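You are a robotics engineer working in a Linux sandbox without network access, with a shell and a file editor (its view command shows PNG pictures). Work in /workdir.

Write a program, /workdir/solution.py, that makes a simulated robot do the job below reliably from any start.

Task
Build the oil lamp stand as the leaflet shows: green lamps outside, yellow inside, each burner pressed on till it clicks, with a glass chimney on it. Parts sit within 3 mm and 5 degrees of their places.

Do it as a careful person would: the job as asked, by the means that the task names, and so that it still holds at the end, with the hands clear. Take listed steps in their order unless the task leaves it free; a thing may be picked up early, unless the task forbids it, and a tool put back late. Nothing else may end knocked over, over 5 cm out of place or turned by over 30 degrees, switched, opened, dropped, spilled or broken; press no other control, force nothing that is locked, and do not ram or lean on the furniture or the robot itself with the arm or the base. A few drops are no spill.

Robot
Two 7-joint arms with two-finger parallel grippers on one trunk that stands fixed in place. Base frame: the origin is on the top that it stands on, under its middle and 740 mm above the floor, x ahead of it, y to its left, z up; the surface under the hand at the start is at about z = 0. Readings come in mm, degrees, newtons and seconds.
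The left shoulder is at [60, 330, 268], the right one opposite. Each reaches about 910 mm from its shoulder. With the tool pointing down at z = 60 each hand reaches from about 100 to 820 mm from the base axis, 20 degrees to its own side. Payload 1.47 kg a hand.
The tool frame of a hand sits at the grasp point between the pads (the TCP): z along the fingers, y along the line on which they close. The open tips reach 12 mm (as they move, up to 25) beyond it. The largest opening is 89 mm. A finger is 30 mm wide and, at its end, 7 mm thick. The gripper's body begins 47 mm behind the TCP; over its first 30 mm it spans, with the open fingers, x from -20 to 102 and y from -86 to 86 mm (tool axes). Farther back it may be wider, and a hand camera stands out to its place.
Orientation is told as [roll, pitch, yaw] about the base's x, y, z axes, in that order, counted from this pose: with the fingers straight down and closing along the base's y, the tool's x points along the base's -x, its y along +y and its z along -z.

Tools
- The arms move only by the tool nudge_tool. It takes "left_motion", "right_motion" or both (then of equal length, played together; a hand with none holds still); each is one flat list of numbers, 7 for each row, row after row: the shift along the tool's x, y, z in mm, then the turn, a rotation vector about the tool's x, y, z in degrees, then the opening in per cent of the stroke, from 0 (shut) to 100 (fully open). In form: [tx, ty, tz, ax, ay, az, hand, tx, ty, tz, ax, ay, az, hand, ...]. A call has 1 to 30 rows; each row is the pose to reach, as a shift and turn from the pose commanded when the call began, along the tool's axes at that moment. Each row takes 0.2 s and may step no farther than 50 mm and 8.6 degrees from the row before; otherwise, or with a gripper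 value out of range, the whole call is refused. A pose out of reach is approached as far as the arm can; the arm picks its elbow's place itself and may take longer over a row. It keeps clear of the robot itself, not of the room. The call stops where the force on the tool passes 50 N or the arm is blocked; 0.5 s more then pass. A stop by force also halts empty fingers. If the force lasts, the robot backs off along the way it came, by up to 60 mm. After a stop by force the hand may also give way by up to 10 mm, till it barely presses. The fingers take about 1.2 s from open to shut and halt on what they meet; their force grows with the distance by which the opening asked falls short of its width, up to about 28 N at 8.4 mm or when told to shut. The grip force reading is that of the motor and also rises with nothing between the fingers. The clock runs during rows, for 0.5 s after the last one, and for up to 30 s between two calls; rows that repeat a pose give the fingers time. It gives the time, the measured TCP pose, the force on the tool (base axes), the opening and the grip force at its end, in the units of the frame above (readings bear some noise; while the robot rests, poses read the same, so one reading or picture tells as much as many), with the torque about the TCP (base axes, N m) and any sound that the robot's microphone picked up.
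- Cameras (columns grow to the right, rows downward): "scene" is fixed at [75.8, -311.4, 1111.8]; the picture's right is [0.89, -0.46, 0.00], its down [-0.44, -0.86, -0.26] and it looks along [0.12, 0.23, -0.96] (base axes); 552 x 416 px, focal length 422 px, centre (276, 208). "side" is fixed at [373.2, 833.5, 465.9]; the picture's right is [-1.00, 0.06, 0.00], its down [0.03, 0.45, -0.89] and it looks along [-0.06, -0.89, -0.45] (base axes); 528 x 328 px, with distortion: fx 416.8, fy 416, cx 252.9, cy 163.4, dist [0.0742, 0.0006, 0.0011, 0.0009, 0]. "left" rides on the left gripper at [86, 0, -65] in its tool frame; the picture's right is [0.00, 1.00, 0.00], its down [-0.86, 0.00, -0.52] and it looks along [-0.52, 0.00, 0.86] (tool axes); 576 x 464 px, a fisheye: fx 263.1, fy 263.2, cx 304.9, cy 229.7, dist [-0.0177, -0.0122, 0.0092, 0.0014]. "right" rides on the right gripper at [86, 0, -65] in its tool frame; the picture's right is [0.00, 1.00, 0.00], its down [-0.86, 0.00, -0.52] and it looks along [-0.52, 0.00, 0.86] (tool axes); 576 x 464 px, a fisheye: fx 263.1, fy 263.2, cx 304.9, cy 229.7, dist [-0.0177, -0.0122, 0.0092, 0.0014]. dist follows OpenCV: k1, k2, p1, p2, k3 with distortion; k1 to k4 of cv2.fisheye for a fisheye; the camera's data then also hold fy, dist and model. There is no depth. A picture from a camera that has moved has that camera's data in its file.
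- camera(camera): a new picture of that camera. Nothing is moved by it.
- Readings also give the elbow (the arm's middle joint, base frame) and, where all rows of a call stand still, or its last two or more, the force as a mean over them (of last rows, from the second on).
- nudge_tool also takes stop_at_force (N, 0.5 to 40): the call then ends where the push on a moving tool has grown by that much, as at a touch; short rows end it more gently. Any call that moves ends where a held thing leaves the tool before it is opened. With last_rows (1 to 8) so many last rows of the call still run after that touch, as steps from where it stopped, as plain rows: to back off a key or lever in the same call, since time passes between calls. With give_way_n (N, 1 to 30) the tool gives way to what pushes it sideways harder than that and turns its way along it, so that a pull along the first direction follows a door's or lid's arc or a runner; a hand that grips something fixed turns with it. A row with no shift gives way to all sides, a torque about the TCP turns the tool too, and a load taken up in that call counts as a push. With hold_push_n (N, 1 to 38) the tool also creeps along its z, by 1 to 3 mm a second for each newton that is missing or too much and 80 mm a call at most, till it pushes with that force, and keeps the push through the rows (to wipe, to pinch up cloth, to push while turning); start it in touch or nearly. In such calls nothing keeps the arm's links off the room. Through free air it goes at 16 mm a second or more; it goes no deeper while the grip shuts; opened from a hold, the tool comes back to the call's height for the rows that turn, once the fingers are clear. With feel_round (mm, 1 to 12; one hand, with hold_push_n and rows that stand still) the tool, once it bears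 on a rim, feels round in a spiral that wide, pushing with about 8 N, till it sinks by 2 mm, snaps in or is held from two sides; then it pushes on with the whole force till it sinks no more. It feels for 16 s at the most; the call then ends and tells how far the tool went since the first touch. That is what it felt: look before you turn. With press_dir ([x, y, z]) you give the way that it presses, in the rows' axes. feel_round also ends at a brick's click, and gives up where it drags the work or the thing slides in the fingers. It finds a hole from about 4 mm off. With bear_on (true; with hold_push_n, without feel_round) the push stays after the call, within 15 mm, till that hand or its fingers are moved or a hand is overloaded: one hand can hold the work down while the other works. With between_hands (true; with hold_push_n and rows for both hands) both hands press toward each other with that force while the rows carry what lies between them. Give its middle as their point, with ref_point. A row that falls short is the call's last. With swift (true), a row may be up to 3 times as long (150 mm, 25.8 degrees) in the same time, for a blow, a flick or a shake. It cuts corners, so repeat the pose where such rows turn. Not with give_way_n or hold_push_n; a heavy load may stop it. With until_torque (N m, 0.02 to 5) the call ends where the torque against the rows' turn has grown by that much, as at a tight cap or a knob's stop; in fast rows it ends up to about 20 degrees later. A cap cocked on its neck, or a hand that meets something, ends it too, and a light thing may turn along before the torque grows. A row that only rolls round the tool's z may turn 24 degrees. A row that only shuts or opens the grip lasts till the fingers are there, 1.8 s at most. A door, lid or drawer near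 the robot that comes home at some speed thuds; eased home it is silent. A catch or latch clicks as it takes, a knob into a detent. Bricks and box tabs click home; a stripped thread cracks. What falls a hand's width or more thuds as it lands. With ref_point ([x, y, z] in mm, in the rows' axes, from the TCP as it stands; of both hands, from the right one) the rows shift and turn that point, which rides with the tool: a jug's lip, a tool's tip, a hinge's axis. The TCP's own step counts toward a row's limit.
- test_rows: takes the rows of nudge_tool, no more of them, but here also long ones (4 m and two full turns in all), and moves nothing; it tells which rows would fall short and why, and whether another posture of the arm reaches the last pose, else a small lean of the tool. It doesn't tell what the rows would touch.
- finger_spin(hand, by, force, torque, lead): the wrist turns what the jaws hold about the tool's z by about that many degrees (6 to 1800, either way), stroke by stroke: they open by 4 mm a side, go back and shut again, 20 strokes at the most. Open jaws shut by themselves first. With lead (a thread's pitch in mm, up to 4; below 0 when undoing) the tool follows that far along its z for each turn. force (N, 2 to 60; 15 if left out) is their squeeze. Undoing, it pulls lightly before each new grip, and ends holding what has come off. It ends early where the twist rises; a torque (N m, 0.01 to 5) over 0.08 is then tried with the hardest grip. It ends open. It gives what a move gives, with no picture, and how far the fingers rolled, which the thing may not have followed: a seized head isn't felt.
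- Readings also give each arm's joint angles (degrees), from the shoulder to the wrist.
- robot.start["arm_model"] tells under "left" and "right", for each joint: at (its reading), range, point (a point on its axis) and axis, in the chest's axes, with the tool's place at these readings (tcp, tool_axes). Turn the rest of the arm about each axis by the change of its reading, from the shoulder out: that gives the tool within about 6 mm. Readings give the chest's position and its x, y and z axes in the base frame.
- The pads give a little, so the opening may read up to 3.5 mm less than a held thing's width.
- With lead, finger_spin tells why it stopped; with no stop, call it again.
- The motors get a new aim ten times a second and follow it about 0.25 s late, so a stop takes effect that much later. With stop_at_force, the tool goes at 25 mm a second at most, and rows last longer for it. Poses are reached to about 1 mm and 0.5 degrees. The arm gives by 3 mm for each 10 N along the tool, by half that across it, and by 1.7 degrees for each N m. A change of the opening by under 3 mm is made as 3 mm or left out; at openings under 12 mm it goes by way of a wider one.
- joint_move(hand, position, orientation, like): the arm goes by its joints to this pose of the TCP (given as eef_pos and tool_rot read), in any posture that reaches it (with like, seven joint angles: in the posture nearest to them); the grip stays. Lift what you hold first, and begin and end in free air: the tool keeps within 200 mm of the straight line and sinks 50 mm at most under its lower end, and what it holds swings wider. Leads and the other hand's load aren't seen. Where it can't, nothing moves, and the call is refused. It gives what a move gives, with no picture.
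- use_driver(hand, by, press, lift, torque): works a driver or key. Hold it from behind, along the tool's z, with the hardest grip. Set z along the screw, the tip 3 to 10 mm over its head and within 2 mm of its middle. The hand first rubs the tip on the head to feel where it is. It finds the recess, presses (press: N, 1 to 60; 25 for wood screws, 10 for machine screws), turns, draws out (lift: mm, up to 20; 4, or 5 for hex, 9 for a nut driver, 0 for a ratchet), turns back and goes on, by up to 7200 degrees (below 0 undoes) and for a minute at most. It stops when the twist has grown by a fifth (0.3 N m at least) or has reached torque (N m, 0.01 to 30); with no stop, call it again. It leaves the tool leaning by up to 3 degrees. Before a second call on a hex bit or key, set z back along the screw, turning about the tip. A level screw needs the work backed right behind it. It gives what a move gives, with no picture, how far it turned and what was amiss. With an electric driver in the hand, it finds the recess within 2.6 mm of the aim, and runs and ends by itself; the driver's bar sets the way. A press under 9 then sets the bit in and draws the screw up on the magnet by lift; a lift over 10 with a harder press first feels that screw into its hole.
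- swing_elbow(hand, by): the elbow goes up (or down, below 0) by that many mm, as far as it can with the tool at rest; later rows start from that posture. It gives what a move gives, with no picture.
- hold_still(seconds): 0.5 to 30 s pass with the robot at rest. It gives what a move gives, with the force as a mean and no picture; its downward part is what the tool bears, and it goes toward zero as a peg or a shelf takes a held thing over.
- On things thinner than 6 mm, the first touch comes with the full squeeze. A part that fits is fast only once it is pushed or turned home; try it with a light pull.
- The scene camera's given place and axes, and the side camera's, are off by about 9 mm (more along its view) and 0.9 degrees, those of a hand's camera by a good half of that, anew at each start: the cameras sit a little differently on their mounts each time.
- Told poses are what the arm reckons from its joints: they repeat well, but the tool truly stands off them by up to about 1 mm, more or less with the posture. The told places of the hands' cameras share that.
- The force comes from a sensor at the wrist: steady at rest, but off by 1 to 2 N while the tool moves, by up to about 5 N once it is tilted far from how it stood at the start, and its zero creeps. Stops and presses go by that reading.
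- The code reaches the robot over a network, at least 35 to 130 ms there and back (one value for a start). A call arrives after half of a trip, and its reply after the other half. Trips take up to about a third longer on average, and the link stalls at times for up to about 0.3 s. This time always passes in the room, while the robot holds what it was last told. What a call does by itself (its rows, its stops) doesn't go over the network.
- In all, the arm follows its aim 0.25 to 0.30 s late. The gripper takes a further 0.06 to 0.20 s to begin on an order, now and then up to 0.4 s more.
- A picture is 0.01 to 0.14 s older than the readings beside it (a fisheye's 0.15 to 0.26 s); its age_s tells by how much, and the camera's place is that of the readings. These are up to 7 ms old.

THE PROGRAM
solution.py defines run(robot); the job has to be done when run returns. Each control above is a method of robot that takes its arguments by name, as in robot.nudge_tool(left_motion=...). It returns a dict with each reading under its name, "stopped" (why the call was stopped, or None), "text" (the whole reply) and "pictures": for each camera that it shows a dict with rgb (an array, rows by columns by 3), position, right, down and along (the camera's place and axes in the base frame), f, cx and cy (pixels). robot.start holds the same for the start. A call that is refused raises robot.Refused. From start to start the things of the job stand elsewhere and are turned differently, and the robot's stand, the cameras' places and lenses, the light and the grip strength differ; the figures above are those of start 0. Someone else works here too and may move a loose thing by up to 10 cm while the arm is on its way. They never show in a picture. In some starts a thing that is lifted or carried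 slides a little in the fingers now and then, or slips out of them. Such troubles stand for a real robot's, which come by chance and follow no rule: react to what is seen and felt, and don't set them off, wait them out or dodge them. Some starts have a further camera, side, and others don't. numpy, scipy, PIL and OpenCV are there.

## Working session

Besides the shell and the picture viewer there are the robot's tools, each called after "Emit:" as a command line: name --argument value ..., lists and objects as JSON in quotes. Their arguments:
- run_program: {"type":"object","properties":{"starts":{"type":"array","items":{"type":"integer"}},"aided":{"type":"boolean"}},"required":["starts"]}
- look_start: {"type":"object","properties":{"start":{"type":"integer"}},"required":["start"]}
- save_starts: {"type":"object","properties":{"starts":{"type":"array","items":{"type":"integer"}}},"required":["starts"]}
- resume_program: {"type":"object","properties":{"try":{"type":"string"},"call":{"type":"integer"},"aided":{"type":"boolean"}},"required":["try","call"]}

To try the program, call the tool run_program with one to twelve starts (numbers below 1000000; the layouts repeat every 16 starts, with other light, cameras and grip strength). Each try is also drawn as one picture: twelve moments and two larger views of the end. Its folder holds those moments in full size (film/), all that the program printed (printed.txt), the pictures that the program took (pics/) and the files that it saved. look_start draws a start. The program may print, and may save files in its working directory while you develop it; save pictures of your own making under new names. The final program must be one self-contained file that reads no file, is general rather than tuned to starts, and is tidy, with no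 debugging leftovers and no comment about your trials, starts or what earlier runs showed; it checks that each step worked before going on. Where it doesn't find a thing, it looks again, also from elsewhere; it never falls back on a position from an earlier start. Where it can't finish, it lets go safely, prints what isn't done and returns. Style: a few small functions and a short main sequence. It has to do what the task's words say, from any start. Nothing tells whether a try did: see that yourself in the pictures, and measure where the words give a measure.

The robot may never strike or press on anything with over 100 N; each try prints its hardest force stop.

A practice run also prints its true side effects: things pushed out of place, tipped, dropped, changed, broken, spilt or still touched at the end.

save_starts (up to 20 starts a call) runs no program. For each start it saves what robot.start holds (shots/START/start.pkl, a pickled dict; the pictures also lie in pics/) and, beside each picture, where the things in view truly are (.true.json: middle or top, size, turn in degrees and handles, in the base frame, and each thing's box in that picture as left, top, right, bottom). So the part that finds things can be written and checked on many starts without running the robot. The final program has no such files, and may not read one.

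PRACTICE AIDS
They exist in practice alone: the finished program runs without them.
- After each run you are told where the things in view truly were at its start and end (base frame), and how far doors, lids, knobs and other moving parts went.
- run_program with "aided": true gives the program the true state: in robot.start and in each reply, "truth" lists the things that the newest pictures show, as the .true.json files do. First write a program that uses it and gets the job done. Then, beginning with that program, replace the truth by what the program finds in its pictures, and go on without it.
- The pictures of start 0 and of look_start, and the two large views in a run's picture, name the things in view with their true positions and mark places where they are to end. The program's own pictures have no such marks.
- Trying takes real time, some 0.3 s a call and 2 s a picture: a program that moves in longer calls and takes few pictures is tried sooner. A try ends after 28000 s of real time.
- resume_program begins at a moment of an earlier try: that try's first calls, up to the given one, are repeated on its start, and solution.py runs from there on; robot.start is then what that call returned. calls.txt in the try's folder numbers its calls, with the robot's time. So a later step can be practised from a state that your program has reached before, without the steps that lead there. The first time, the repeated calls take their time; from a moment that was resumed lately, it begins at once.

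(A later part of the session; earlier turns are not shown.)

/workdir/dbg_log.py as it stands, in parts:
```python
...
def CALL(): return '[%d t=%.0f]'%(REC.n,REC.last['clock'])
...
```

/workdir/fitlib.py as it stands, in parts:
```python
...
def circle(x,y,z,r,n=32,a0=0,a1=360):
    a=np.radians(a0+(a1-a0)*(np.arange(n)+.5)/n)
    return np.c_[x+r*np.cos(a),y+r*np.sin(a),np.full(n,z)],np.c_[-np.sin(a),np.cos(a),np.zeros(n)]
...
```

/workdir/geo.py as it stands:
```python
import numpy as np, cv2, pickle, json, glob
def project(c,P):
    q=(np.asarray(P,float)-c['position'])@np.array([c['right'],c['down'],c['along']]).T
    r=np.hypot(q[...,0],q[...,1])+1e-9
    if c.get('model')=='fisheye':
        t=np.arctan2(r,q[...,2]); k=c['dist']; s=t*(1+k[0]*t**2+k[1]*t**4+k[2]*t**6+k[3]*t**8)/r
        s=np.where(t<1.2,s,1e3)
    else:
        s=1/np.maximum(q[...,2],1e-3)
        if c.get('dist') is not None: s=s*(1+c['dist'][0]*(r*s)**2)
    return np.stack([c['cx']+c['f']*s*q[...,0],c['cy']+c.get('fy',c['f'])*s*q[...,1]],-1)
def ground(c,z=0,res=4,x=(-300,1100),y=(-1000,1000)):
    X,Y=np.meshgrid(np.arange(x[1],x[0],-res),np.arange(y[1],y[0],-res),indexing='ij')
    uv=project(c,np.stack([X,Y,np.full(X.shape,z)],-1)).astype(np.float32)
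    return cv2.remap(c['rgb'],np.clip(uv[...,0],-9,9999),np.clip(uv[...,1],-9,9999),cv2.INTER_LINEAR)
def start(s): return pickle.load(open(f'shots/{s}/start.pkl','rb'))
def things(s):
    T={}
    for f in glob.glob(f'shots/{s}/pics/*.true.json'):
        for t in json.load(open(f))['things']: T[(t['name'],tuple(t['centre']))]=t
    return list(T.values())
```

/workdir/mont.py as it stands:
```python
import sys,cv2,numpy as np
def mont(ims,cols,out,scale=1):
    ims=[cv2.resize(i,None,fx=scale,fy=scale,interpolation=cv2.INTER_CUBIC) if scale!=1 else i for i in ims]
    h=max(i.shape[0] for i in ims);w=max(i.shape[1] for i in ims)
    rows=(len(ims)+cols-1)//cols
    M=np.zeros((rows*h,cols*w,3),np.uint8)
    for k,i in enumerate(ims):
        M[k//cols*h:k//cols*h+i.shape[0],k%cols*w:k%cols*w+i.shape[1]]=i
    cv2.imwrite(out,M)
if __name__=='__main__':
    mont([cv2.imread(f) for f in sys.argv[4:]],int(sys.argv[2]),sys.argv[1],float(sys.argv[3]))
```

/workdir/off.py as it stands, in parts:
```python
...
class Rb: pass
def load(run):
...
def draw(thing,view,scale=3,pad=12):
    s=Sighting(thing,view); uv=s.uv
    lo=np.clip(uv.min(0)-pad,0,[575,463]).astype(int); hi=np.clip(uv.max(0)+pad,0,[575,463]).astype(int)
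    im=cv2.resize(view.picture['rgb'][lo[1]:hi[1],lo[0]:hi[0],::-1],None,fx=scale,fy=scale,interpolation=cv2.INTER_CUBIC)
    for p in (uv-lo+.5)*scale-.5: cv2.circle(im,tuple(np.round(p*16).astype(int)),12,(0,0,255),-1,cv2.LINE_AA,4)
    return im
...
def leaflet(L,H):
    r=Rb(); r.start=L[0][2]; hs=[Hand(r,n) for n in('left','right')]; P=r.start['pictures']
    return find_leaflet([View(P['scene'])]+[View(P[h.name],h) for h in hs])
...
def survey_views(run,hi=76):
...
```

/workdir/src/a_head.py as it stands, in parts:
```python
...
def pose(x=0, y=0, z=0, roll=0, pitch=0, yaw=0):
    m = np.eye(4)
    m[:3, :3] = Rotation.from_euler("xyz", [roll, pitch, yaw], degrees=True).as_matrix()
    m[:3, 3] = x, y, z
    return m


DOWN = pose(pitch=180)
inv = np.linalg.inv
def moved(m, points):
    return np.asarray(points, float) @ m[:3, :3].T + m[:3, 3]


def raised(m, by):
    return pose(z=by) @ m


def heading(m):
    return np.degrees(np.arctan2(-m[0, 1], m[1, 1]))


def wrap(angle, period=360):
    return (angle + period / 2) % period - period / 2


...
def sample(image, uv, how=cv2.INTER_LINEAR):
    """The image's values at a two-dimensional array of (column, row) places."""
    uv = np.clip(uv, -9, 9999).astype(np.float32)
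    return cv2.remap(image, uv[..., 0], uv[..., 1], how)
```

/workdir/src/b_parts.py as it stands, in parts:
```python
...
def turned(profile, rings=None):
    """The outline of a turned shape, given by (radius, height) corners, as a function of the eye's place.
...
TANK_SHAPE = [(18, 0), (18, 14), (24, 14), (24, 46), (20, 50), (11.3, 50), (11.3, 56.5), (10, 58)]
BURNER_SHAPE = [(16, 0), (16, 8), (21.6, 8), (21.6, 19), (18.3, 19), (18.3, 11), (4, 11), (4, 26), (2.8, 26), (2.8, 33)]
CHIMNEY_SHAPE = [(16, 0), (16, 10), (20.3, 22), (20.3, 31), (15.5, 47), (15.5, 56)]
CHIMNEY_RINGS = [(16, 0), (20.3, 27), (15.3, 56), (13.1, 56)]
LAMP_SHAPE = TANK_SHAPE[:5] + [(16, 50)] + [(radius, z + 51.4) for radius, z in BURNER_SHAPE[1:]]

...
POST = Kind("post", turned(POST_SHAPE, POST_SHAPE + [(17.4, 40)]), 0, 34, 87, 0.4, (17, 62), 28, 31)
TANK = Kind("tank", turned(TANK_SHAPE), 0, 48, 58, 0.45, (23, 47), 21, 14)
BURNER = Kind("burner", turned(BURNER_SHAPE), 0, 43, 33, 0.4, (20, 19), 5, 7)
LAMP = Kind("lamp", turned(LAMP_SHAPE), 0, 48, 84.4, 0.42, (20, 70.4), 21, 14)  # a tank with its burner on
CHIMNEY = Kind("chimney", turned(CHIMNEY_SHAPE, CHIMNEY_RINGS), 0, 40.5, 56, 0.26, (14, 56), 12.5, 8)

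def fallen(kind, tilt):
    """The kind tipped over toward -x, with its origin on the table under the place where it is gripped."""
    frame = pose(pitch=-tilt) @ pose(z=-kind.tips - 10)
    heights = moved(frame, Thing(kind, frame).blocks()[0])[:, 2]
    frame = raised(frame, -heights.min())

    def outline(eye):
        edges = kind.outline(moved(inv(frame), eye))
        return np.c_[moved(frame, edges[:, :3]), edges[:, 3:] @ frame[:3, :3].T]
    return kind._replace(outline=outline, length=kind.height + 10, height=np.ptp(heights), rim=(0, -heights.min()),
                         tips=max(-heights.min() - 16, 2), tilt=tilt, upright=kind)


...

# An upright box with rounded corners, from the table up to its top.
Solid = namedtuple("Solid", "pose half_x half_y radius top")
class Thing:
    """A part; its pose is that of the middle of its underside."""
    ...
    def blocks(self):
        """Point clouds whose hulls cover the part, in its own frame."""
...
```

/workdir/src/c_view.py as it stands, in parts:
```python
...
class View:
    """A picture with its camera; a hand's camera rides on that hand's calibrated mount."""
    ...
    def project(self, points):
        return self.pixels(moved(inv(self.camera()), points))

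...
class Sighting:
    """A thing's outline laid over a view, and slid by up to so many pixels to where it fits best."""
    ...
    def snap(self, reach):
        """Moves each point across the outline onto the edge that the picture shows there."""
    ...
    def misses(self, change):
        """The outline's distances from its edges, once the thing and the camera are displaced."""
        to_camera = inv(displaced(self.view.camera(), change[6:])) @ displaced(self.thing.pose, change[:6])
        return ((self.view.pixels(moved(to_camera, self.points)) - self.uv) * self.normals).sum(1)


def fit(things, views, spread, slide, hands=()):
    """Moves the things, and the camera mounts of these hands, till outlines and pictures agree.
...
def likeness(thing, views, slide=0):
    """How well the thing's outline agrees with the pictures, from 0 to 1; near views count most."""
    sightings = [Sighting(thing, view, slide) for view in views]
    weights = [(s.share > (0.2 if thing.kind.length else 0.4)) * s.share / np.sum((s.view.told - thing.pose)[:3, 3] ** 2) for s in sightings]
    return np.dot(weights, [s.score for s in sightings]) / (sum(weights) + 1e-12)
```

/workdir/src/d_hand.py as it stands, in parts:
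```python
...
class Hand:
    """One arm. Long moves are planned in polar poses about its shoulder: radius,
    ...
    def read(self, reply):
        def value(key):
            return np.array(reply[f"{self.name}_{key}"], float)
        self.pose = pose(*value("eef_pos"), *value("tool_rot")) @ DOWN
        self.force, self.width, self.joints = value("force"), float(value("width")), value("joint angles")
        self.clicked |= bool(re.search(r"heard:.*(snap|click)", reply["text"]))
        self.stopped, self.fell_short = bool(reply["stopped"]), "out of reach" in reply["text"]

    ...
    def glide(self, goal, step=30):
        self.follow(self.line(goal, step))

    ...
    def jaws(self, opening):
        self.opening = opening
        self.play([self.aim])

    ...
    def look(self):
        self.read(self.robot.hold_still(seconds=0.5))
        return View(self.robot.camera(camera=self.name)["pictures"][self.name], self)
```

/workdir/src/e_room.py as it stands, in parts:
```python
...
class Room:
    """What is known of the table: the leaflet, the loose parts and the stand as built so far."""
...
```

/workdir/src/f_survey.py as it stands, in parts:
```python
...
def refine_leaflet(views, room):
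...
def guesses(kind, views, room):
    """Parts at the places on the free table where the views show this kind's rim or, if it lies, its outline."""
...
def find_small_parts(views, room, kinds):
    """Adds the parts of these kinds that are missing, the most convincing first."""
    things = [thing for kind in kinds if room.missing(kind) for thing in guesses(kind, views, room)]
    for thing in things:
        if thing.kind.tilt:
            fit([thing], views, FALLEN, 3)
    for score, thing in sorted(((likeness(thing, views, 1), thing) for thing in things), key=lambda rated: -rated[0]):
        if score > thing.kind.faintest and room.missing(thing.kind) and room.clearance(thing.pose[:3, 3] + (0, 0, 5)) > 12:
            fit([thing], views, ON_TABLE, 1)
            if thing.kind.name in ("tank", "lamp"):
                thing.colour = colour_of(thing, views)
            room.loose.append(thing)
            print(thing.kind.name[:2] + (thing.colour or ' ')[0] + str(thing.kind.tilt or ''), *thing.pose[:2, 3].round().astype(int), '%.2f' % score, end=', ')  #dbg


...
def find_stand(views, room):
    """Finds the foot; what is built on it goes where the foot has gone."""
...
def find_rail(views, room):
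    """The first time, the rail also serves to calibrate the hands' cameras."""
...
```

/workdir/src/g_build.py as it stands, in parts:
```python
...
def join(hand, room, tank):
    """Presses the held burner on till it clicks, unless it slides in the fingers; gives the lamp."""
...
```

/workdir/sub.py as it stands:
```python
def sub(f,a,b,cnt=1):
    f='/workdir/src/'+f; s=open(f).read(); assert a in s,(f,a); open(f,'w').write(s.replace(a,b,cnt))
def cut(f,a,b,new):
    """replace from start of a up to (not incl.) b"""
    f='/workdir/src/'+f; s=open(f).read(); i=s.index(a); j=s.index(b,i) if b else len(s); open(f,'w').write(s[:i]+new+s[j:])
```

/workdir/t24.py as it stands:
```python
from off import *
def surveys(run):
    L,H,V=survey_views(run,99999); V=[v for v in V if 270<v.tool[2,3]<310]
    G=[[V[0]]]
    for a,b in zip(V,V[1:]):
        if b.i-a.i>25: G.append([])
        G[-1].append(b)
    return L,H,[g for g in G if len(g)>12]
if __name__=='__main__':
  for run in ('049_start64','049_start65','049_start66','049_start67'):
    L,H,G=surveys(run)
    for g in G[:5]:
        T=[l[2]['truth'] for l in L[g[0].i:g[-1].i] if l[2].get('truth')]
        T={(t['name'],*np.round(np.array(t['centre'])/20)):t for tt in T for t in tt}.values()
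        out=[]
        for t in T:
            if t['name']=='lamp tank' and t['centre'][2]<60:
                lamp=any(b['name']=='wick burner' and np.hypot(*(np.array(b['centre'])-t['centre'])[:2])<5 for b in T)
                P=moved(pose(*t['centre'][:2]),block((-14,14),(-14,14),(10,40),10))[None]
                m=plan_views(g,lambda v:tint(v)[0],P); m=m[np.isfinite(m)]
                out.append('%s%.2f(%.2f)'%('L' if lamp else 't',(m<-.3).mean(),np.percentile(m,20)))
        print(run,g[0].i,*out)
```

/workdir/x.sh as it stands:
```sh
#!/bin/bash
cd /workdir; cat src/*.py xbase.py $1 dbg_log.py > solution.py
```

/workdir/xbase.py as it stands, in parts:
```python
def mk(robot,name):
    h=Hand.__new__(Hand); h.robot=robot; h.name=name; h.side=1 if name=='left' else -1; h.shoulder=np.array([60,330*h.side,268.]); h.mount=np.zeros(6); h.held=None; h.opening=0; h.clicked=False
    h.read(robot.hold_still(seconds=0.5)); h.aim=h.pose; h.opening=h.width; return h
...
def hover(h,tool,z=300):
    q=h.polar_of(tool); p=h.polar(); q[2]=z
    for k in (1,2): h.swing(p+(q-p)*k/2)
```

```bash
cd /workdir && cat > t26.py <<'E'
from t24 import *
RUNS=['050_start69','050_start73']+['051_start%d'%s for s in (72,74,75,76,77,78)]
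def scene(run):
    L,H,G=surveys(run); g=G[-1]
    T={}
    for l in L[g[0].i:]:
        for t in l[2].get('truth') or []:
            k=[k for k in T if k[0]==t['name'] and np.hypot(k[1]-t['centre'][0],k[2]-t['centre'][1])<25]
            if k: del T[k[0]]
            T[(t['name'],*t['centre'][:2])]=t
    room=Room(H,leaflet(L,H)); import io,contextlib
    with contextlib.redirect_stdout(io.StringIO()):
        room.built=[1]; find_rail(g,room); room.built=[]; refine_leaflet(g,room); find_stand(g,room)
    return g,room,[t for t in T.values() if t['name'] not in('stand foot','bamboo rail') and t['centre'][2]>0]
if __name__=='__main__':
    for run in RUNS:
        g,room,T=scene(run)
        print(run,len(g),' '.join('%s%d,%d,%d/%d/%d'%(t['name'].split()[-1][:2],*t['centre'],t['tilt'],t['yaw']) for t in T if t['tilt']>3))
    print(T[0])
E
python3 t26.py; for r in 72 74 75 76 77 78; do grep -h '0\.[0-9][0-9], ' runs/051_start$r/printed.txt | tail -1 | sed 's/  */ /g' | cut -c1-420; done; nproc
```

```text
050_start69 24 po223,-160,17/90/-144 ta261,-228,24/90/173 ch220,-296,20/90/131
050_start73 24 po255,349,17/91/-157 ta218,-155,29/144/-30 ch543,-410,20/90/28 ch232,-102,20/90/114 bu435,179,14/144/22
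051_start72 24 po249,-373,17/91/-100 ch448,-296,20/90/-149 ta584,371,24/90/-4 ch186,-506,20/90/151 bu538,45,14/144/178
051_start74 24 ch598,-213,20/90/173 ch157,-461,20/90/-153 bu578,-160,23/51/36
051_start75 24 po465,-82,17/91/-31 ta386,-231,24/90/148 bu516,-398,14/144/-176
051_start76 24 po385,74,17/91/178 bu424,485,14/144/170 bu307,-45,23/41/90
051_start77 24 ch694,-218,20/90/36 ch434,283,20/90/-168
051_start78 24 po380,245,17/91/-167 ch342,-432,20/90/5 ch240,372,20/90/116 ta195,332,24/90/-51
{'name': 'bamboo post', 'centre': [380.0, 245.0, 17.0], 'size': [35.0, 35.0, 87.0], 'yaw': -167.0, 'tilt': 91, 'foot_top_z': [-5.0, 40.0]}
tay 500 -152 0.81, tag 257 298 0.69, tag 281 -267 0.69, bu 282 -578 0.68, bu 431 368 0.65, bu 251 417 0.63, po 476 221 0.62, bu 539 45 0.44, ch 505 -224 0.41, ch 155 263 0.38, ch 578 373 0.36, po 90 244 -372 0.47, ch 90 445 -291 0.30, cl [ 718. -420.] 44[307 t=445]
tay 353 -264 0.79, tag 144 79 0.74, tay 194 296 0.73, tag 178 -93 0.71, po 368 450 0.64, bu 523 -203 0.63, bu 202 556 0.62, po 464 -331 0.61, bu 205 411 0.61, ch 574 395 0.47, ch 234 -233 0.39, bu 144 581 -159 0.41, ch 90 596 -217 0.31, cl [ 718. -320.] 40[302 t=438]
tay 509 232 0.80, tag 116 -122 0.72, tag 173 417 0.67, bu 143 81 0.66, po 538 85 0.61, bu 136 564 0.60, ch 486 563 0.56, ch 367 705 0.55, bu 516 -400 0.50, bu 102 -173 0.49, ch 148 190 0.44, ch 215 -252 0.40, tay90 385 -234 0.59, po 90 463 -87 0.58, cl [ 734. -174.] 49[304 t=435]
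tay 363 -104 0.81, tay 432 369 0.78, tag 283 224 0.73, tag 223 -512 0.70, bu 166 -108 0.65, bu 564 -367 0.62, po 184 -243 0.60, ch 279 435 0.53, ch 405 432 0.47, bu 424 484 0.46, bu 304 -44 0.43, ch 206 -370 0.39, ch 547 -506 0.39, po 90 385 79 0.56, cl [ 734. -470.] 53cl [ 758. -542.] 32[291 t=412]
tay 285 -262 0.80, tay 371 70 0.78, tag 300 299 0.68, tag 402 -3 0.67, bu 318 553 0.64, bu 195 -180 0.63, po 390 -206 0.63, bu 514 -288 0.62, bu 394 -366 0.62, po 381 157 0.60, ch 57 -138 0.43, ch 603 324 0.40, ch 107 742 -397 0.26, cl [ 724. -346.] 24[317 t=450]
tay 141 75 0.79, tay 447 -430 0.78, tag 138 -81 0.72, bu 179 -10 0.66, bu 533 -12 0.64, po 529 -149 0.62, bu 124 166 0.62, bu 640 268 0.55, ch 442 428 0.50, ch 223 -320 0.38, po 90 379 250 0.54, ch 90 736 -465 0.35, ch 75 405 685 0.26, cl [194. 330.] 34[310 t=423]
2
```

```bash
cd /workdir && cat > t27.py <<'E'
from t26 import *
import pickle
def best_fit(kind,g,xy,step=30):
    out=[]
    for yaw in range(0,360,step):
        c=pose(*xy,yaw=yaw)@pose(np.sin(np.radians(kind.tilt))*((kind.upright or kind).height/2-(kind.upright or kind).tips-10))
        th=Thing(kind,c); fit([th],g,(10,10,0,0,0,15),3); out.append((likeness(th,g,1),th))
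    return sorted(out,key=lambda r:-r[0])
if __name__=='__main__':
  ims=[]
  for run in RUNS:
    g,room,T=scene(run)
    for t in T:
        if t['tilt']>3 and 'chim' in t['name']:
            near=sorted([v for v in g if Sighting(Thing(CHIMNEY,pose(*t['centre'][:2])),v).share>.9],key=lambda v:np.linalg.norm(v.told[:3,3]-t['centre']))[:4]
            R=best_fit(fallen(CHIMNEY,90),near,t['centre'][:2]); s,th=R[0]
            opp=[r for r in R if abs(wrap(heading(r[1].pose)-heading(th.pose)))>150][0]
            print(run,t['centre'],t['yaw'],'fit %.0f %.2f opp %.2f all %.2f'%(heading(th.pose),s,opp[0],likeness(th,g,1)))
            for v in near[:2]:
                u=v.project(np.array(t['centre'])).astype(int); im=cv2.getRectSubPix(v.picture['rgb'],(72,72),tuple(map(float,u)))
                im=cv2.resize(im,None,fx=2.5,fy=2.5,interpolation=cv2.INTER_CUBIC)[...,::-1].copy(); ims.append(im)
  while len(ims)%8: ims.append(0*ims[0])
  cv2.imwrite('v/a.png',np.vstack([np.hstack(ims[i:i+8]) for i in range(0,len(ims),8)]))
E
time python3 t27.py
```

```text
050_start69 [220.0, -296.0, 20.0] 131.0 fit 39 0.46 opp 0.41 all 0.43
050_start73 [543.0, -410.0, 20.0] 28.0 fit -59 0.27 opp 0.23 all 0.23
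050_start73 [232.0, -102.0, 20.0] 114.0 fit 27 0.45 opp 0.43 all 0.39
051_start72 [448.0, -296.0, 20.0] -149.0 fit -60 0.35 opp 0.32 all 0.33
051_start72 [186.0, -506.0, 20.0] 151.0 fit -122 0.31 opp 0.30 all 0.31
051_start74 [598.0, -213.0, 20.0] 173.0 fit 85 0.33 opp 0.31 all 0.30
051_start74 [157.0, -461.0, 20.0] -153.0 fit -65 0.34 opp 0.30 all 0.35
051_start77 [694.0, -218.0, 20.0] 36.0 fit 124 0.37 opp 0.37 all 0.35
051_start77 [434.0, 283.0, 20.0] -168.0 fit 93 0.22 opp 0.20 all 0.25
051_start78 [342.0, -432.0, 20.0] 5.0 fit -89 0.30 opp 0.29 all 0.31
051_start78 [240.0, 372.0, 20.0] 116.0 fit 29 0.29 opp 0.28 all 0.30
real	0m45.476s
user	0m45.231s
sys	0m0.801s
```

View /workdir/v/a.png

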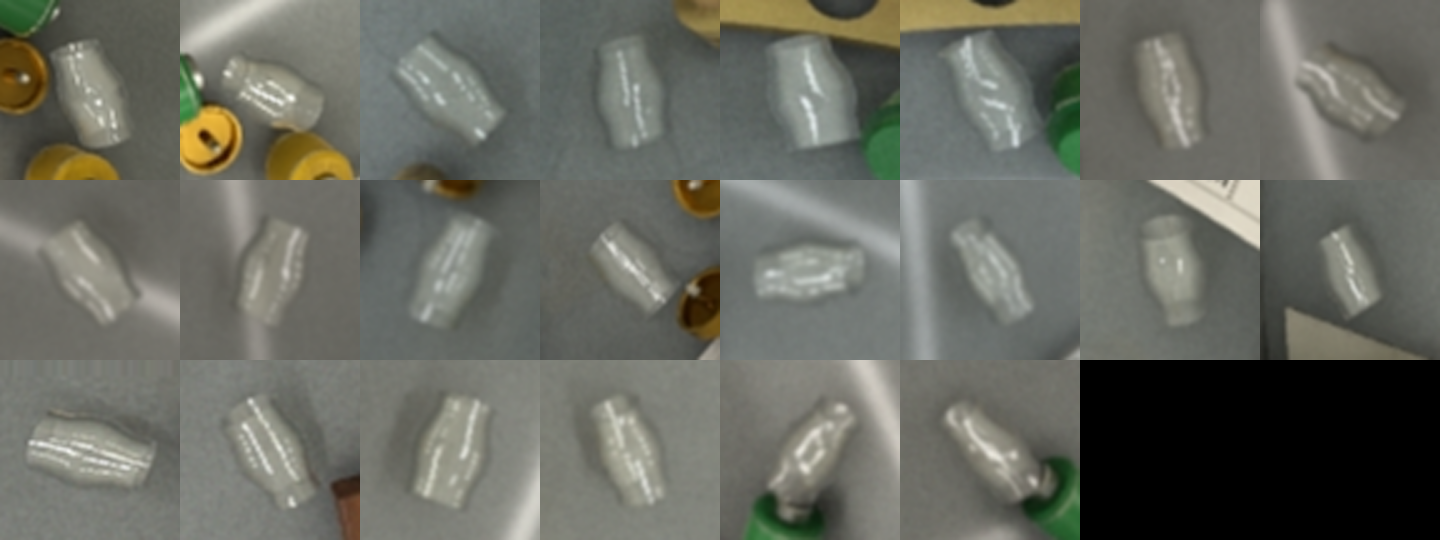

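```bash
cd /workdir && cat > t28.py <<'E'
from t27 import *
ims=[]
for run in RUNS+['050_start68','050_start71']:
    L,H,V=survey_views(run,9999)
    for v in V:
        for t in L[v.i][2].get('truth',[]):
            if 'chim' in t['name'] and t['tilt']==90 and np.linalg.norm(v.told[:3,3]-t['centre'])<270:
                th=Thing(CHIMNEY,pose(*t['centre'][:2]))
                if Sighting(th,v).share<.95: continue
                s,th=best_fit(fallen(CHIMNEY,90),[v],t['centre'][:2],45)[0]
                x,y=np.meshgrid(np.arange(40,-45,-.25),np.arange(-28,28,.25),indexing='ij')
                P=moved(th.pose,np.stack([x,y,0*x+20.3],-1)); im=sample(v.rgb,v.project(P),cv2.INTER_CUBIC)
                im=np.clip((im-im.mean())*2+128,0,255).astype(np.uint8)[::-1,:,::-1].copy()
                for r,z in CHIMNEY_SHAPE:
                    for sg in(1,-1): cv2.circle(im,(int(112+sg*4*r),int(340-4*(40-22.5+z))),2,(0,0,255),-1)
                d=v.told[:3,3]-t['centre']; print(run,v.i,moved(inv(th.pose),v.told[:3,3]).round(),round(s,2)); ims.append(im)
ims=ims[:12]
while len(ims)%6: ims.append(0*ims[0])
cv2.imwrite('v/a.png',np.vstack([np.hstack(ims[i:i+6]) for i in range(0,len(ims),6)]))
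E
time python3 t28.py
```

```text
050_start69 216 [-135.   87.  188.] 0.54
051_start72 137 [115. 107. 227.] 0.32
051_start72 173 [159. -25. 190.] 0.34
051_start72 211 [-25.  28. 225.] 0.26
051_start72 217 [ 70.  81. 203.] 0.24
051_start74 156 [ 88. -19. 216.] 0.43
051_start74 204 [ 90.  72. 144.] 0.28
051_start77 134 [-88. -86. 217.] 0.34
051_start77 215 [ 18.   6. 212.] 0.19
051_start78 136 [-119.  -76.  182.] 0.21
051_start78 197 [-16. 171. 185.] 0.18
051_start78 216 [ 76. -35. 256.] 0.37
050_start68 148 [ 60.   2. 267.] 0.25
050_start68 165 [-175.  -60.  180.] 0.17
050_start71 214 [114. -89. 242.] 0.29
real	0m21.966s
user	0m20.950s
sys	0m1.015s
```

View /workdir/v/a.png

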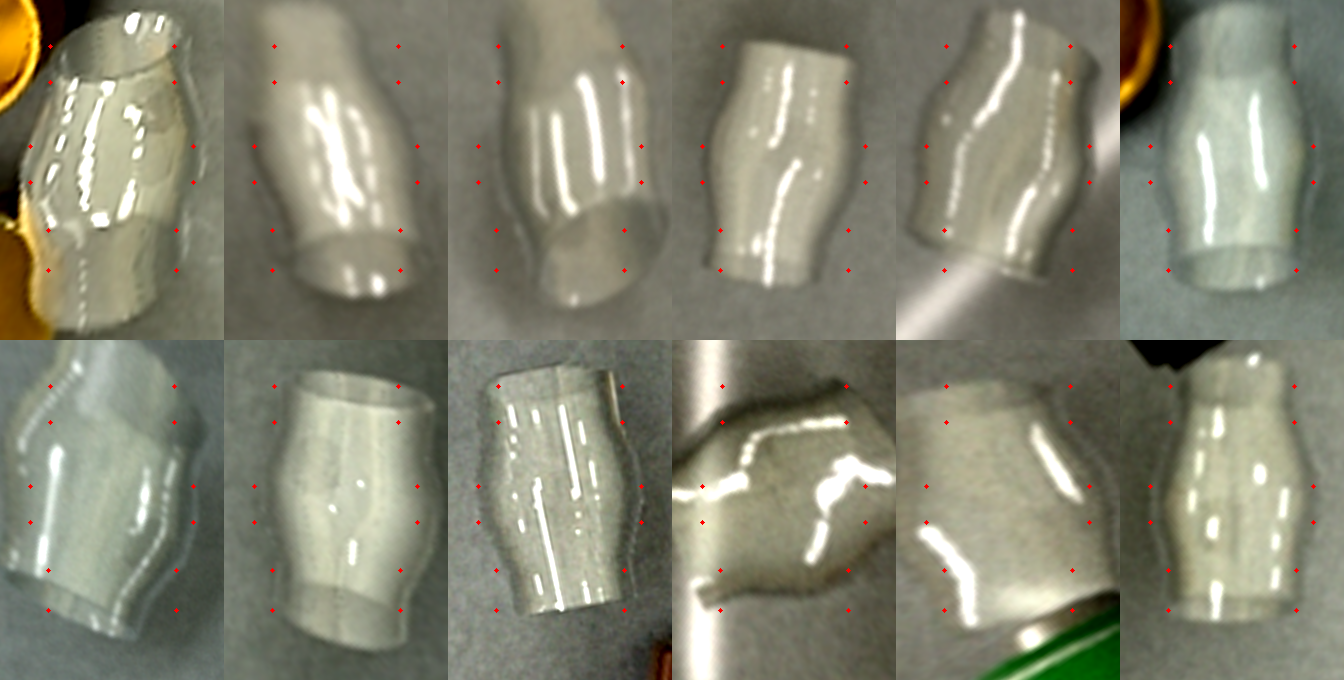

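```bash
cd /workdir && grep -h 'mount \[' runs/051_start77/printed.txt; tail -3 runs/051_start77/calls.txt; cat > ex15.py <<'E'
def run(robot):
    h=mk(robot,'left'); h.mount=MOUNT; h.jaws(88)
    c=np.array([434,283,20.3])
    for yaw in (93,3):
        for d in (130,85):
            cam=pose(*c+(0,0,d),0,31,yaw)@DOWN@pose(0,0,0)
            tool=pose(*c+(0,0,d),0,0,yaw)@DOWN@pose(-86.3,0,64.7)
            if tool[2,3]<45: tool=raised(tool,45-tool[2,3])
            if d==130: hover(h,tool,250)
            h.glide(tool); h.look(); print(tool[:3,3].round(),CALL())
        h.glide(raised(h.aim,150))
E
M=$(grep -h 'mount \[' runs/051_start77/printed.txt | head -1 | sed -E 's/.*mount \[ *([^]]*)\].*/\1/; s/ +$//; s/ +/,/g'); echo "MOUNT=np.array([$M])" >> ex15.py; ./x.sh ex15.py; tail -1 ex15.py
```

```text
  mount [-1.69  1.27  2.11  0.05  0.08  0.06] [97 t=132]
  mount [ 0.64 -0.99 -1.93 -0.    0.59 -0.27] [114 t=159]
316 445.6 s nudge_tool
317 449.5 s joint_move
318 479.5 s camera
MOUNT=np.array([-1.69,1.27,2.11,0.05,0.08,0.06])
```

Emit:
resume_program --try "051_start77" --call 317 --aided true

```text
start 77: the program ran to its end; ended at 472 s after 20 calls; force stops 0; side effects: none; picture: runs/052_start77/film.png
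truly, at the start (base frame, mm): stand foot middle [503.0, 41.0, 30.0], turned 88.0 degrees; bamboo post middle [387.0, 168.0, 44.0], turned 68.0 degrees; bamboo post middle [389.0, -206.0, 44.0], turned -154.0 degrees; bamboo rail middle [278.0, 56.0, 8.0], turned 93.0 degrees; lamp tank middle [401.0, -3.0, 29.0], turned 105.0 degrees; lamp chimney middle [431.0, -272.0, 28.0], turned -98.0 degrees; lamp tank middle [472.0, 333.0, 29.0], turned -51.0 degrees; lamp chimney middle [603.0, 324.0, 28.0], turned -91.0 degrees; lamp tank middle [285.0, -262.0, 29.0], turned -141.0 degrees; lamp chimney middle [190.0, 444.0, 28.0], turned -179.0 degrees; lamp tank middle [300.0, 299.0, 29.0], turned -93.0 degrees; lamp chimney middle [58.0, -138.0, 28.0], turned -16.0 degrees; wick burner middle [319.0, 553.0, 17.0], turned 88.0 degrees; wick burner middle [186.0, -245.0, 17.0], turned 65.0 degrees; wick burner middle [178.0, 317.0, 17.0], turned 83.0 degrees; wick burner middle [393.0, -365.0, 17.0], turned 26.0 degrees
truly, at the end (base frame, mm): stand foot middle [503.0, 41.0, 30.0], turned 88.0 degrees; bamboo post middle [381.0, 157.0, 44.0], turned 70.0 degrees; bamboo post middle [389.0, -206.0, 44.0], turned -154.0 degrees; bamboo rail middle [278.0, 56.0, 8.0], turned 93.0 degrees; lamp tank middle [401.0, -3.0, 29.0], turned 105.0 degrees; lamp chimney middle [694.0, -218.0, 20.0], turned 36.0 degrees; lamp tank middle [370.0, 69.0, 29.0], turned -77.0 degrees; lamp chimney middle [603.0, 324.0, 28.0], turned -91.0 degrees; lamp tank middle [285.0, -262.0, 29.0], turned -141.0 degrees; lamp chimney middle [434.0, 283.0, 20.0], turned -168.0 degrees; lamp tank middle [300.0, 299.0, 29.0], turned -93.0 degrees; lamp chimney middle [58.0, -138.0, 28.0], turned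 -16.0 degrees; wick burner middle [319.0, 553.0, 17.0], turned 88.0 degrees; wick burner middle [195.0, -181.0, 17.0], turned 109.0 degrees; wick burner middle [513.0, -288.0, 17.0], turned -66.0 degrees; wick burner middle [393.0, -365.0, 17.0], turned 26.0 degrees
```

```bash
cd /workdir && cat > t29.py <<'E'
from off import *
L=pickle.load(open('runs/052_start77/log.pkl','rb')); L0=pickle.load(open('runs/051_start77/log.pkl','rb'))
r=Rb(); r.start=L0[0][2]; h=Hand(r,'left'); h.mount=np.array([-1.69,1.27,2.11,0.05,0.08,0.06]); V=[]
for l in L:
    if 'left_eef_pos' in l[2]: h.read(l[2])
    if l[0]=='camera': V.append(View(l[2]['pictures']['left'],h))
if __name__=='__main__':
  ims=[]
  for v in V:
    x,y=np.meshgrid(np.arange(-40,40,1/8),np.arange(-25,25,1/8),indexing='ij')
    P=moved(pose(434,283,yaw=101),np.stack([x,y,0*x+20.3],-1)); im=sample(v.rgb,v.project(P),cv2.INTER_CUBIC)
    im=np.clip((im-im.mean())*2.5+128,0,255).astype(np.uint8)[...,::-1].copy(); ims.append(im)
    im[::40,::40]=(0,0,255); im[1::40,::40]=(0,0,255); im[::40,1::40]=(0,0,255); print(v.told[:3,3].round())
  cv2.imwrite('v/a.png',np.hstack(ims))
E
python3 t29.py
```

```text
[434. 283. 150.]
[434. 283. 109.]
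[434. 283. 151.]
[434. 282. 110.]
```

View /workdir/v/a.png

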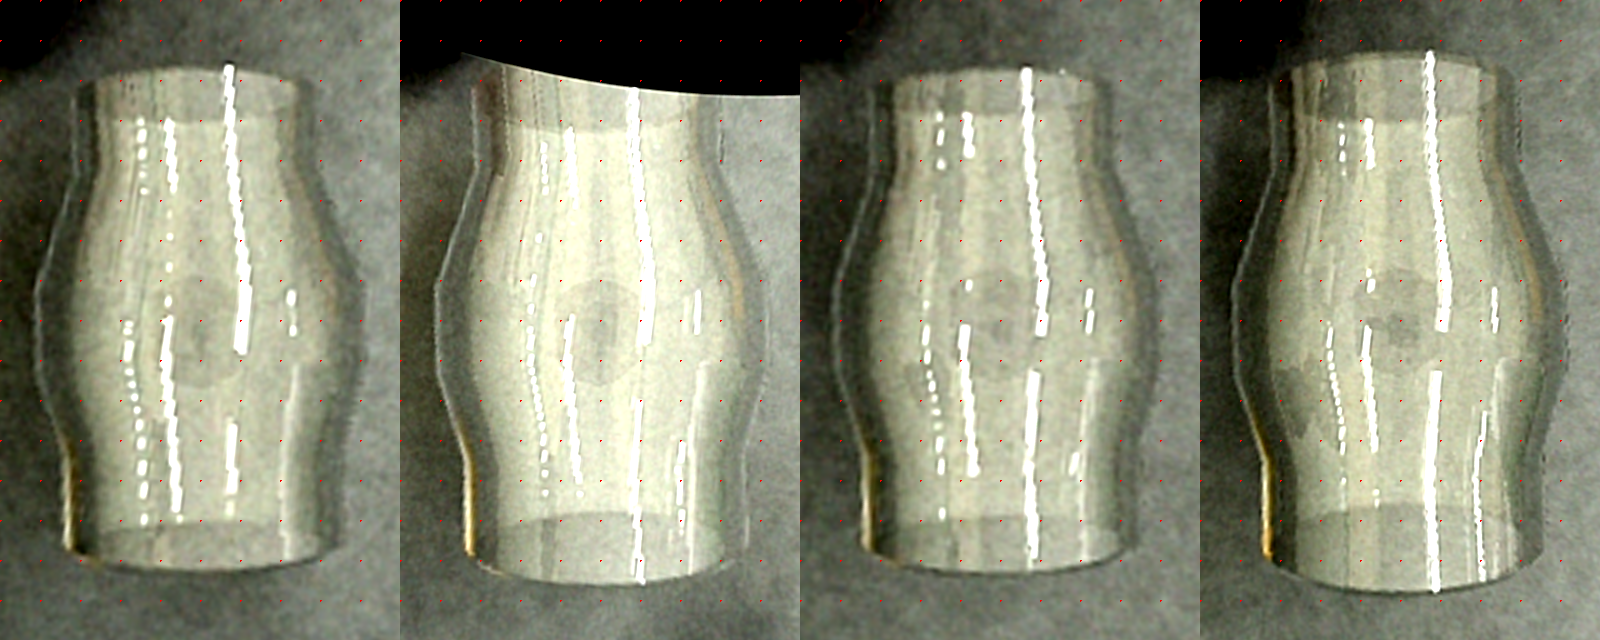

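```bash
cd /workdir && python3 - <<'E'
from sub import *
cut('b_parts.py','def fallen','# An upright box','''def fallen(kind, tilt, shown=None):
    """The kind tipped over toward -x, with its origin on the table under the place where it is gripped.
    shown: its outline, if that is another one when it lies."""
    frame = pose(pitch=-tilt) @ pose(z=-kind.tips - 10)
    heights = moved(frame, Thing(kind, frame).blocks()[0])[:, 2]
    frame = raised(frame, -heights.min())

    def outline(eye):
        edges = (shown or kind.outline)(moved(inv(frame), eye))
        return np.c_[moved(frame, edges[:, :3]), edges[:, 3:] @ frame[:3, :3].T]
    return kind._replace(outline=outline, length=kind.height + 10, height=np.ptp(heights), rim=(0, -heights.min()),
                         tips=max(-heights.min() - 16, 2), faintest=0.35, tilt=tilt, upright=kind)


# How far a part may be off where it is expected, along and about its own axes.
ON_TABLE, ON_STAND = (10, 10, 0, 0, 0, 10), (4, 4, 0, 0, 0, 1)

''')
sub('b_parts.py','LAMP_SHAPE =','CHIMNEY_BORE = [(14, 0), (14, 12), (17, 22), (17, 32), (12.5, 47), (12.5, 56)]\nLAMP_SHAPE =')
sub('b_parts.py','BURNER_SHAPE = [(16, 0),','BURNER_SHAPE = [(11.5, 0), (16, 0),')
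sub('b_parts.py','BURNER_SHAPE[1:]','BURNER_SHAPE[2:]')
open('src/b_parts.py','a').write('''
FALLEN = [fallen(POST, 90), fallen(TANK, 90), fallen(TANK, 144), fallen(BURNER, 144), fallen(LAMP, 90),
          fallen(CHIMNEY, 90, turned(CHIMNEY_BORE, [CHIMNEY_BORE[0], CHIMNEY_BORE[-1]]))]

''')
E
tail -12 src/b_parts.py
cat > t30.py <<'E'
from t27 import *
ims=[]
for run in RUNS:
    g,room,T=scene(run)
    for t in T:
        if t['tilt']>3:
            name=NAMES[t['name']]
            near=sorted([v for v in g if Sighting(Thing(CHIMNEY,pose(*t['centre'][:2])),v).share>.9],key=lambda v:np.linalg.norm(v.told[:3,3]-t['centre']))[:6]
            k=min([k for k in FALLEN if k.name==name],key=lambda k:abs(k.tilt-t['tilt']))
            R=best_fit(k,near,t['centre'][:2]); s,th=R[0]
            opp=[r for r in R if abs(wrap(heading(r[1].pose)-heading(th.pose)))>140][0]
            ups=[]
            for u in (POST,TANK,BURNER,CHIMNEY):
                o=Thing(u,pose(*t['centre'][:2])); fit([o],near,ON_TABLE,4); ups.append('%s%.2f'%(u.name[:2],likeness(o,g,1)))
            print(run[-2:],name,t['tilt'],t['centre'][:2],'fit %.0f near %.2f opp %.2f all %.2f'%(heading(th.pose),s,opp[0],likeness(th,g,1)),*ups)
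            if name in('burner','tank'): ims.append(cv2.resize(draw(th,near[0],4,8),(220,220)))
while len(ims)%6: ims.append(0*ims[0])
cv2.imwrite('v/a.png',np.vstack([np.hstack(ims[i:i+6]) for i in range(0,len(ims),6)]))
E
time python3 t30.py
```

```text
            return self.offset
        seats = [support.pose @ self.offset for support in self.supports]
        if len(seats) == 1:
            return pose(*seats[0][:3, 3])
        a, b = (seat[:3, 3] for seat in seats)
        return pose(*(a + b) / 2, yaw=np.degrees(np.arctan2(b[1] - a[1], b[0] - a[0])))



FALLEN = [fallen(POST, 90), fallen(TANK, 90), fallen(TANK, 144), fallen(BURNER, 144), fallen(LAMP, 90),
          fallen(CHIMNEY, 90, turned(CHIMNEY_BORE, [CHIMNEY_BORE[0], CHIMNEY_BORE[-1]]))]

69 post 90 [223.0, -160.0] fit 126 near 0.61 opp 0.22 all 0.58 po0.10 ta0.10 bu0.12 ch0.19
69 tank 90 [261.0, -228.0] fit 83 near 0.60 opp 0.34 all 0.58 po0.07 ta0.27 bu0.23 ch0.24
69 chimney 90 [220.0, -296.0] fit -144 near 0.59 opp 0.54 all 0.58 po0.05 ta0.08 bu0.20 ch0.12
73 post 91 [255.0, 349.0] fit -68 near 0.59 opp 0.24 all 0.60 po0.08 ta0.09 bu0.10 ch0.10
73 tank 144 [218.0, -155.0] fit 149 near 0.63 opp 0.19 all 0.60 po0.15 ta0.35 bu0.19 ch0.28
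73 chimney 90 [543.0, -410.0] fit 119 near 0.45 opp 0.42 all 0.41 po0.00 ta0.05 bu0.07 ch0.11
73 chimney 90 [232.0, -102.0] fit -154 near 0.64 opp 0.57 all 0.59 po0.03 ta0.09 bu0.16 ch0.06
73 burner 144 [435.0, 179.0] fit -139 near 0.71 opp 0.39 all 0.68 po0.20 ta0.23 bu0.46 ch0.39
72 post 91 [249.0, -373.0] fit 170 near 0.53 opp 0.23 all 0.47 po0.08 ta0.09 bu0.17 ch0.16
72 chimney 90 [448.0, -296.0] fit -58 near 0.52 opp 0.50 all 0.50 po0.08 ta0.09 bu0.20 ch0.14
72 tank 90 [584.0, 371.0] fit -93 near 0.59 opp 0.40 all 0.59 po0.12 ta0.32 bu0.23 ch0.37
72 chimney 90 [186.0, -506.0] fit 62 near 0.55 opp 0.53 all 0.50 po0.02 ta0.05 bu0.15 ch0.12
72 burner 144 [538.0, 45.0] fit 16 near 0.55 opp 0.50 all 0.48 po0.18 ta0.28 bu0.43 ch0.34
74 chimney 90 [598.0, -213.0] fit -90 near 0.52 opp 0.52 all 0.51 po0.03 ta0.09 bu0.19 ch0.08
74 chimney 90 [157.0, -461.0] fit 116 near 0.58 opp 0.57 all 0.52 po0.07 ta0.09 bu0.17 ch0.12
74 burner 51 [578.0, -160.0] fit 130 near 0.42 opp 0.24 all 0.39 po0.28 ta0.16 bu0.32 ch0.29
75 post 91 [465.0, -82.0] fit -121 near 0.59 opp 0.27 all 0.58 po0.04 ta0.07 bu0.12 ch0.12
75 tank 90 [386.0, -231.0] fit 57 near 0.57 opp 0.34 all 0.60 po0.12 ta0.36 bu0.14 ch0.30
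75 burner 144 [516.0, -398.0] fit -99 near 0.64 opp 0.47 all 0.58 po0.33 ta0.36 bu0.50 ch0.49
76 post 91 [385.0, 74.0] fit 87 near 0.57 opp 0.20 all 0.56 po0.08 ta0.07 bu0.15 ch0.17
76 burner 144 [424.0, 485.0] fit -108 near 0.60 opp 0.47 all 0.59 po0.20 ta0.19 bu0.45 ch0.36
76 burner 41 [307.0, -45.0] fit 56 near 0.47 opp 0.42 all 0.45 po0.24 ta0.21 bu0.43 ch0.32
77 chimney 90 [694.0, -218.0] fit 129 near 0.52 opp 0.50 all 0.47 po0.05 ta0.10 bu0.17 ch0.12
77 chimney 90 [434.0, 283.0] fit -83 near 0.46 opp 0.44 all 0.45 po0.10 ta0.06 bu0.14 ch0.10
78 post 91 [380.0, 245.0] fit 100 near 0.49 opp 0.22 all 0.51 po0.09 ta0.07 bu0.14 ch0.12
78 chimney 90 [342.0, -432.0] fit 94 near 0.52 opp 0.50 all 0.48 po0.11 ta0.05 bu0.14 ch0.12
78 chimney 90 [240.0, 372.0] fit -146 near 0.47 opp 0.41 all 0.44 po0.06 ta0.07 bu0.20 ch0.13
78 tank 90 [195.0, 332.0] fit -141 near 0.48 opp 0.39 all 0.47 po0.09 ta0.22 bu0.11 ch0.14
real	1m32.889s
user	1m28.708s
sys	0m1.249s
```

View /workdir/v/a.png

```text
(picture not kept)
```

```bash
cd /workdir && cat > t31.py <<'E'
from t27 import *
import t29
K=[k for k in FALLEN if k.name=='chimney'][0]
def misfit(th,v):
    s=Sighting(th,v); s.snap(3); m=s.misses(np.zeros(12)); return np.average(np.minimum(abs(m),2),weights=s.weights)
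def both(v,xy):
    s,th=best_fit(K,[v],xy,30)[0]
    o=Thing(K,th.pose@pose(-11,yaw=180))
    for t in (th,o): fit([t],[v],ON_TABLE,3)
    return th,o
for v in t29.V:
    th,o=both(v,(434,283)); print(*['%.0f l%.2f m%.2f |'%(heading(t.pose),likeness(t,[v]),misfit(t,v)) for t in (th,o)])
ims=[]
for run in RUNS+['050_start68','050_start71']:
    L,H,V=survey_views(run,9999)
    for v in V:
        for t in L[v.i][2].get('truth',[]):
            if 'chim' in t['name'] and t['tilt']==90 and np.linalg.norm(v.told[:3,3]-t['centre'])<280:
                if Sighting(Thing(CHIMNEY,pose(*t['centre'][:2])),v).share<.95: continue
                th,o=both(v,t['centre'][:2]); print(run[-2:],t['centre'][:2],*['%.0f l%.2f m%.2f |'%(heading(t.pose),likeness(t,[v]),misfit(t,v)) for t in (th,o)])
E
time python3 t31.py
```

```text
92 l0.37 m0.77 | -90 l0.34 m0.85 |
93 l0.38 m0.94 | -87 l0.39 m0.93 |
-89 l0.36 m0.93 | 91 l0.35 m0.92 |
-90 l0.30 m0.99 | 90 l0.32 m0.93 |
69 [220.0, -296.0] 32 l0.52 m0.74 | -148 l0.44 m1.00 |
73 [221.0, -127.0] -35 l0.36 m0.75 | 147 l0.37 m0.86 |
72 [186.0, -506.0] -127 l0.50 m0.67 | 54 l0.44 m0.92 |
72 [186.0, -506.0] 60 l0.43 m0.91 | -120 l0.40 m1.03 |
72 [448.0, -296.0] -59 l0.77 m0.64 | 120 l0.73 m0.71 |
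72 [448.0, -296.0] 116 l0.48 m0.87 | -66 l0.47 m0.86 |
74 [586.0, -210.0] -121 l0.38 m0.84 | 56 l0.38 m0.87 |
74 [157.0, -461.0] 118 l0.38 m0.76 | -61 l0.41 m0.85 |
77 [694.0, -218.0] 129 l0.56 m0.80 | -51 l0.60 m0.68 |
77 [434.0, 283.0] -89 l0.36 m0.92 | 90 l0.31 m1.04 |
78 [239.0, 371.0] 25 l0.51 m0.70 | -152 l0.56 m0.76 |
78 [240.0, 372.0] -154 l0.56 m0.80 | 25 l0.54 m0.84 |
78 [342.0, -432.0] 95 l0.60 m0.67 | -88 l0.49 m0.91 |
68 [226.0, 376.0] -30 l0.48 m0.73 | 145 l0.41 m0.59 |
68 [226.0, 376.0] -29 l0.31 m0.76 | 148 l0.29 m0.73 |
71 [483.0, -266.0] -58 l0.45 m0.76 | 123 l0.38 m0.76 |
real	0m28.348s
user	0m21.128s
sys	0m1.831s
```

```bash
cd /workdir && python3 - <<'E'
from sub import *
s=open('src/b_parts.py').read()
s=s[:s.index('\nFALLEN = ')].rstrip('\n')+'''


UPRIGHT = [POST, TANK, BURNER, LAMP, CHIMNEY]
FALLEN = [fallen(POST, 90), fallen(TANK, 90), fallen(TANK, 144), fallen(BURNER, 50), fallen(BURNER, 144),
          fallen(LAMP, 90), fallen(CHIMNEY, 90, turned(CHIMNEY_BORE, [CHIMNEY_BORE[0], CHIMNEY_BORE[-1]]))]


'''
open('src/b_parts.py','w').write(s)
sub('f_survey.py','fit([thing], views, FALLEN, 3)','fit([thing], views, ON_TABLE, 3)')
E
cat > t32.py <<'E'
from t26 import *
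for run in RUNS:
    g,room,T=scene(run); out=[]; t0=time.time()
    for k in FALLEN:
        Ts=[t for t in T if NAMES[t['name']]==k.name and abs(t['tilt']-k.tilt)<12]
        if not Ts: continue
        G=guesses(k,g,room)
        for t in Ts:
            r=[(i,round(heading(th.pose))) for i,th in enumerate(G) if np.hypot(*(th.pose[:2,3]-t['centre'][:2]))<18]
            out.append('%s%d%s'%(k.name[:2],k.tilt,r))
    print(run[-2:],*out,'%.0fs'%(time.time()-t0))
E
python3 t32.py
```

```text
69 po90[(0, 130), (1, -50), (3, -50)] ta90[] ch90[(2, -140), (3, 40)] 14s
73 po90[(0, -70)] ta144[] bu144[(1, 180), (3, 0), (6, 90)] ch90[(2, 120), (3, -60)] ch90[(0, -160), (1, 20)] 19s
72 po90[(0, 170)] ta90[(3, -90), (5, 180)] bu144[] ch90[(0, -60), (1, 120)] ch90[(2, 60), (3, -120)] 20s
74 bu50[] ch90[(0, -100), (1, 80)] ch90[(2, 110), (3, -60)] 9s
75 po90[(0, -120), (1, 70)] ta90[] bu144[(4, -90)] 13s
76 po90[(0, 90)] bu50[(4, 170)] bu144[(4, -130)] 13s
77 ch90[(2, 130), (3, -50)] ch90[(0, -80), (1, 100)] 4s
78 po90[(0, 100)] ta90[] ch90[(2, 90), (3, -90)] ch90[(4, -150)] 12s
```

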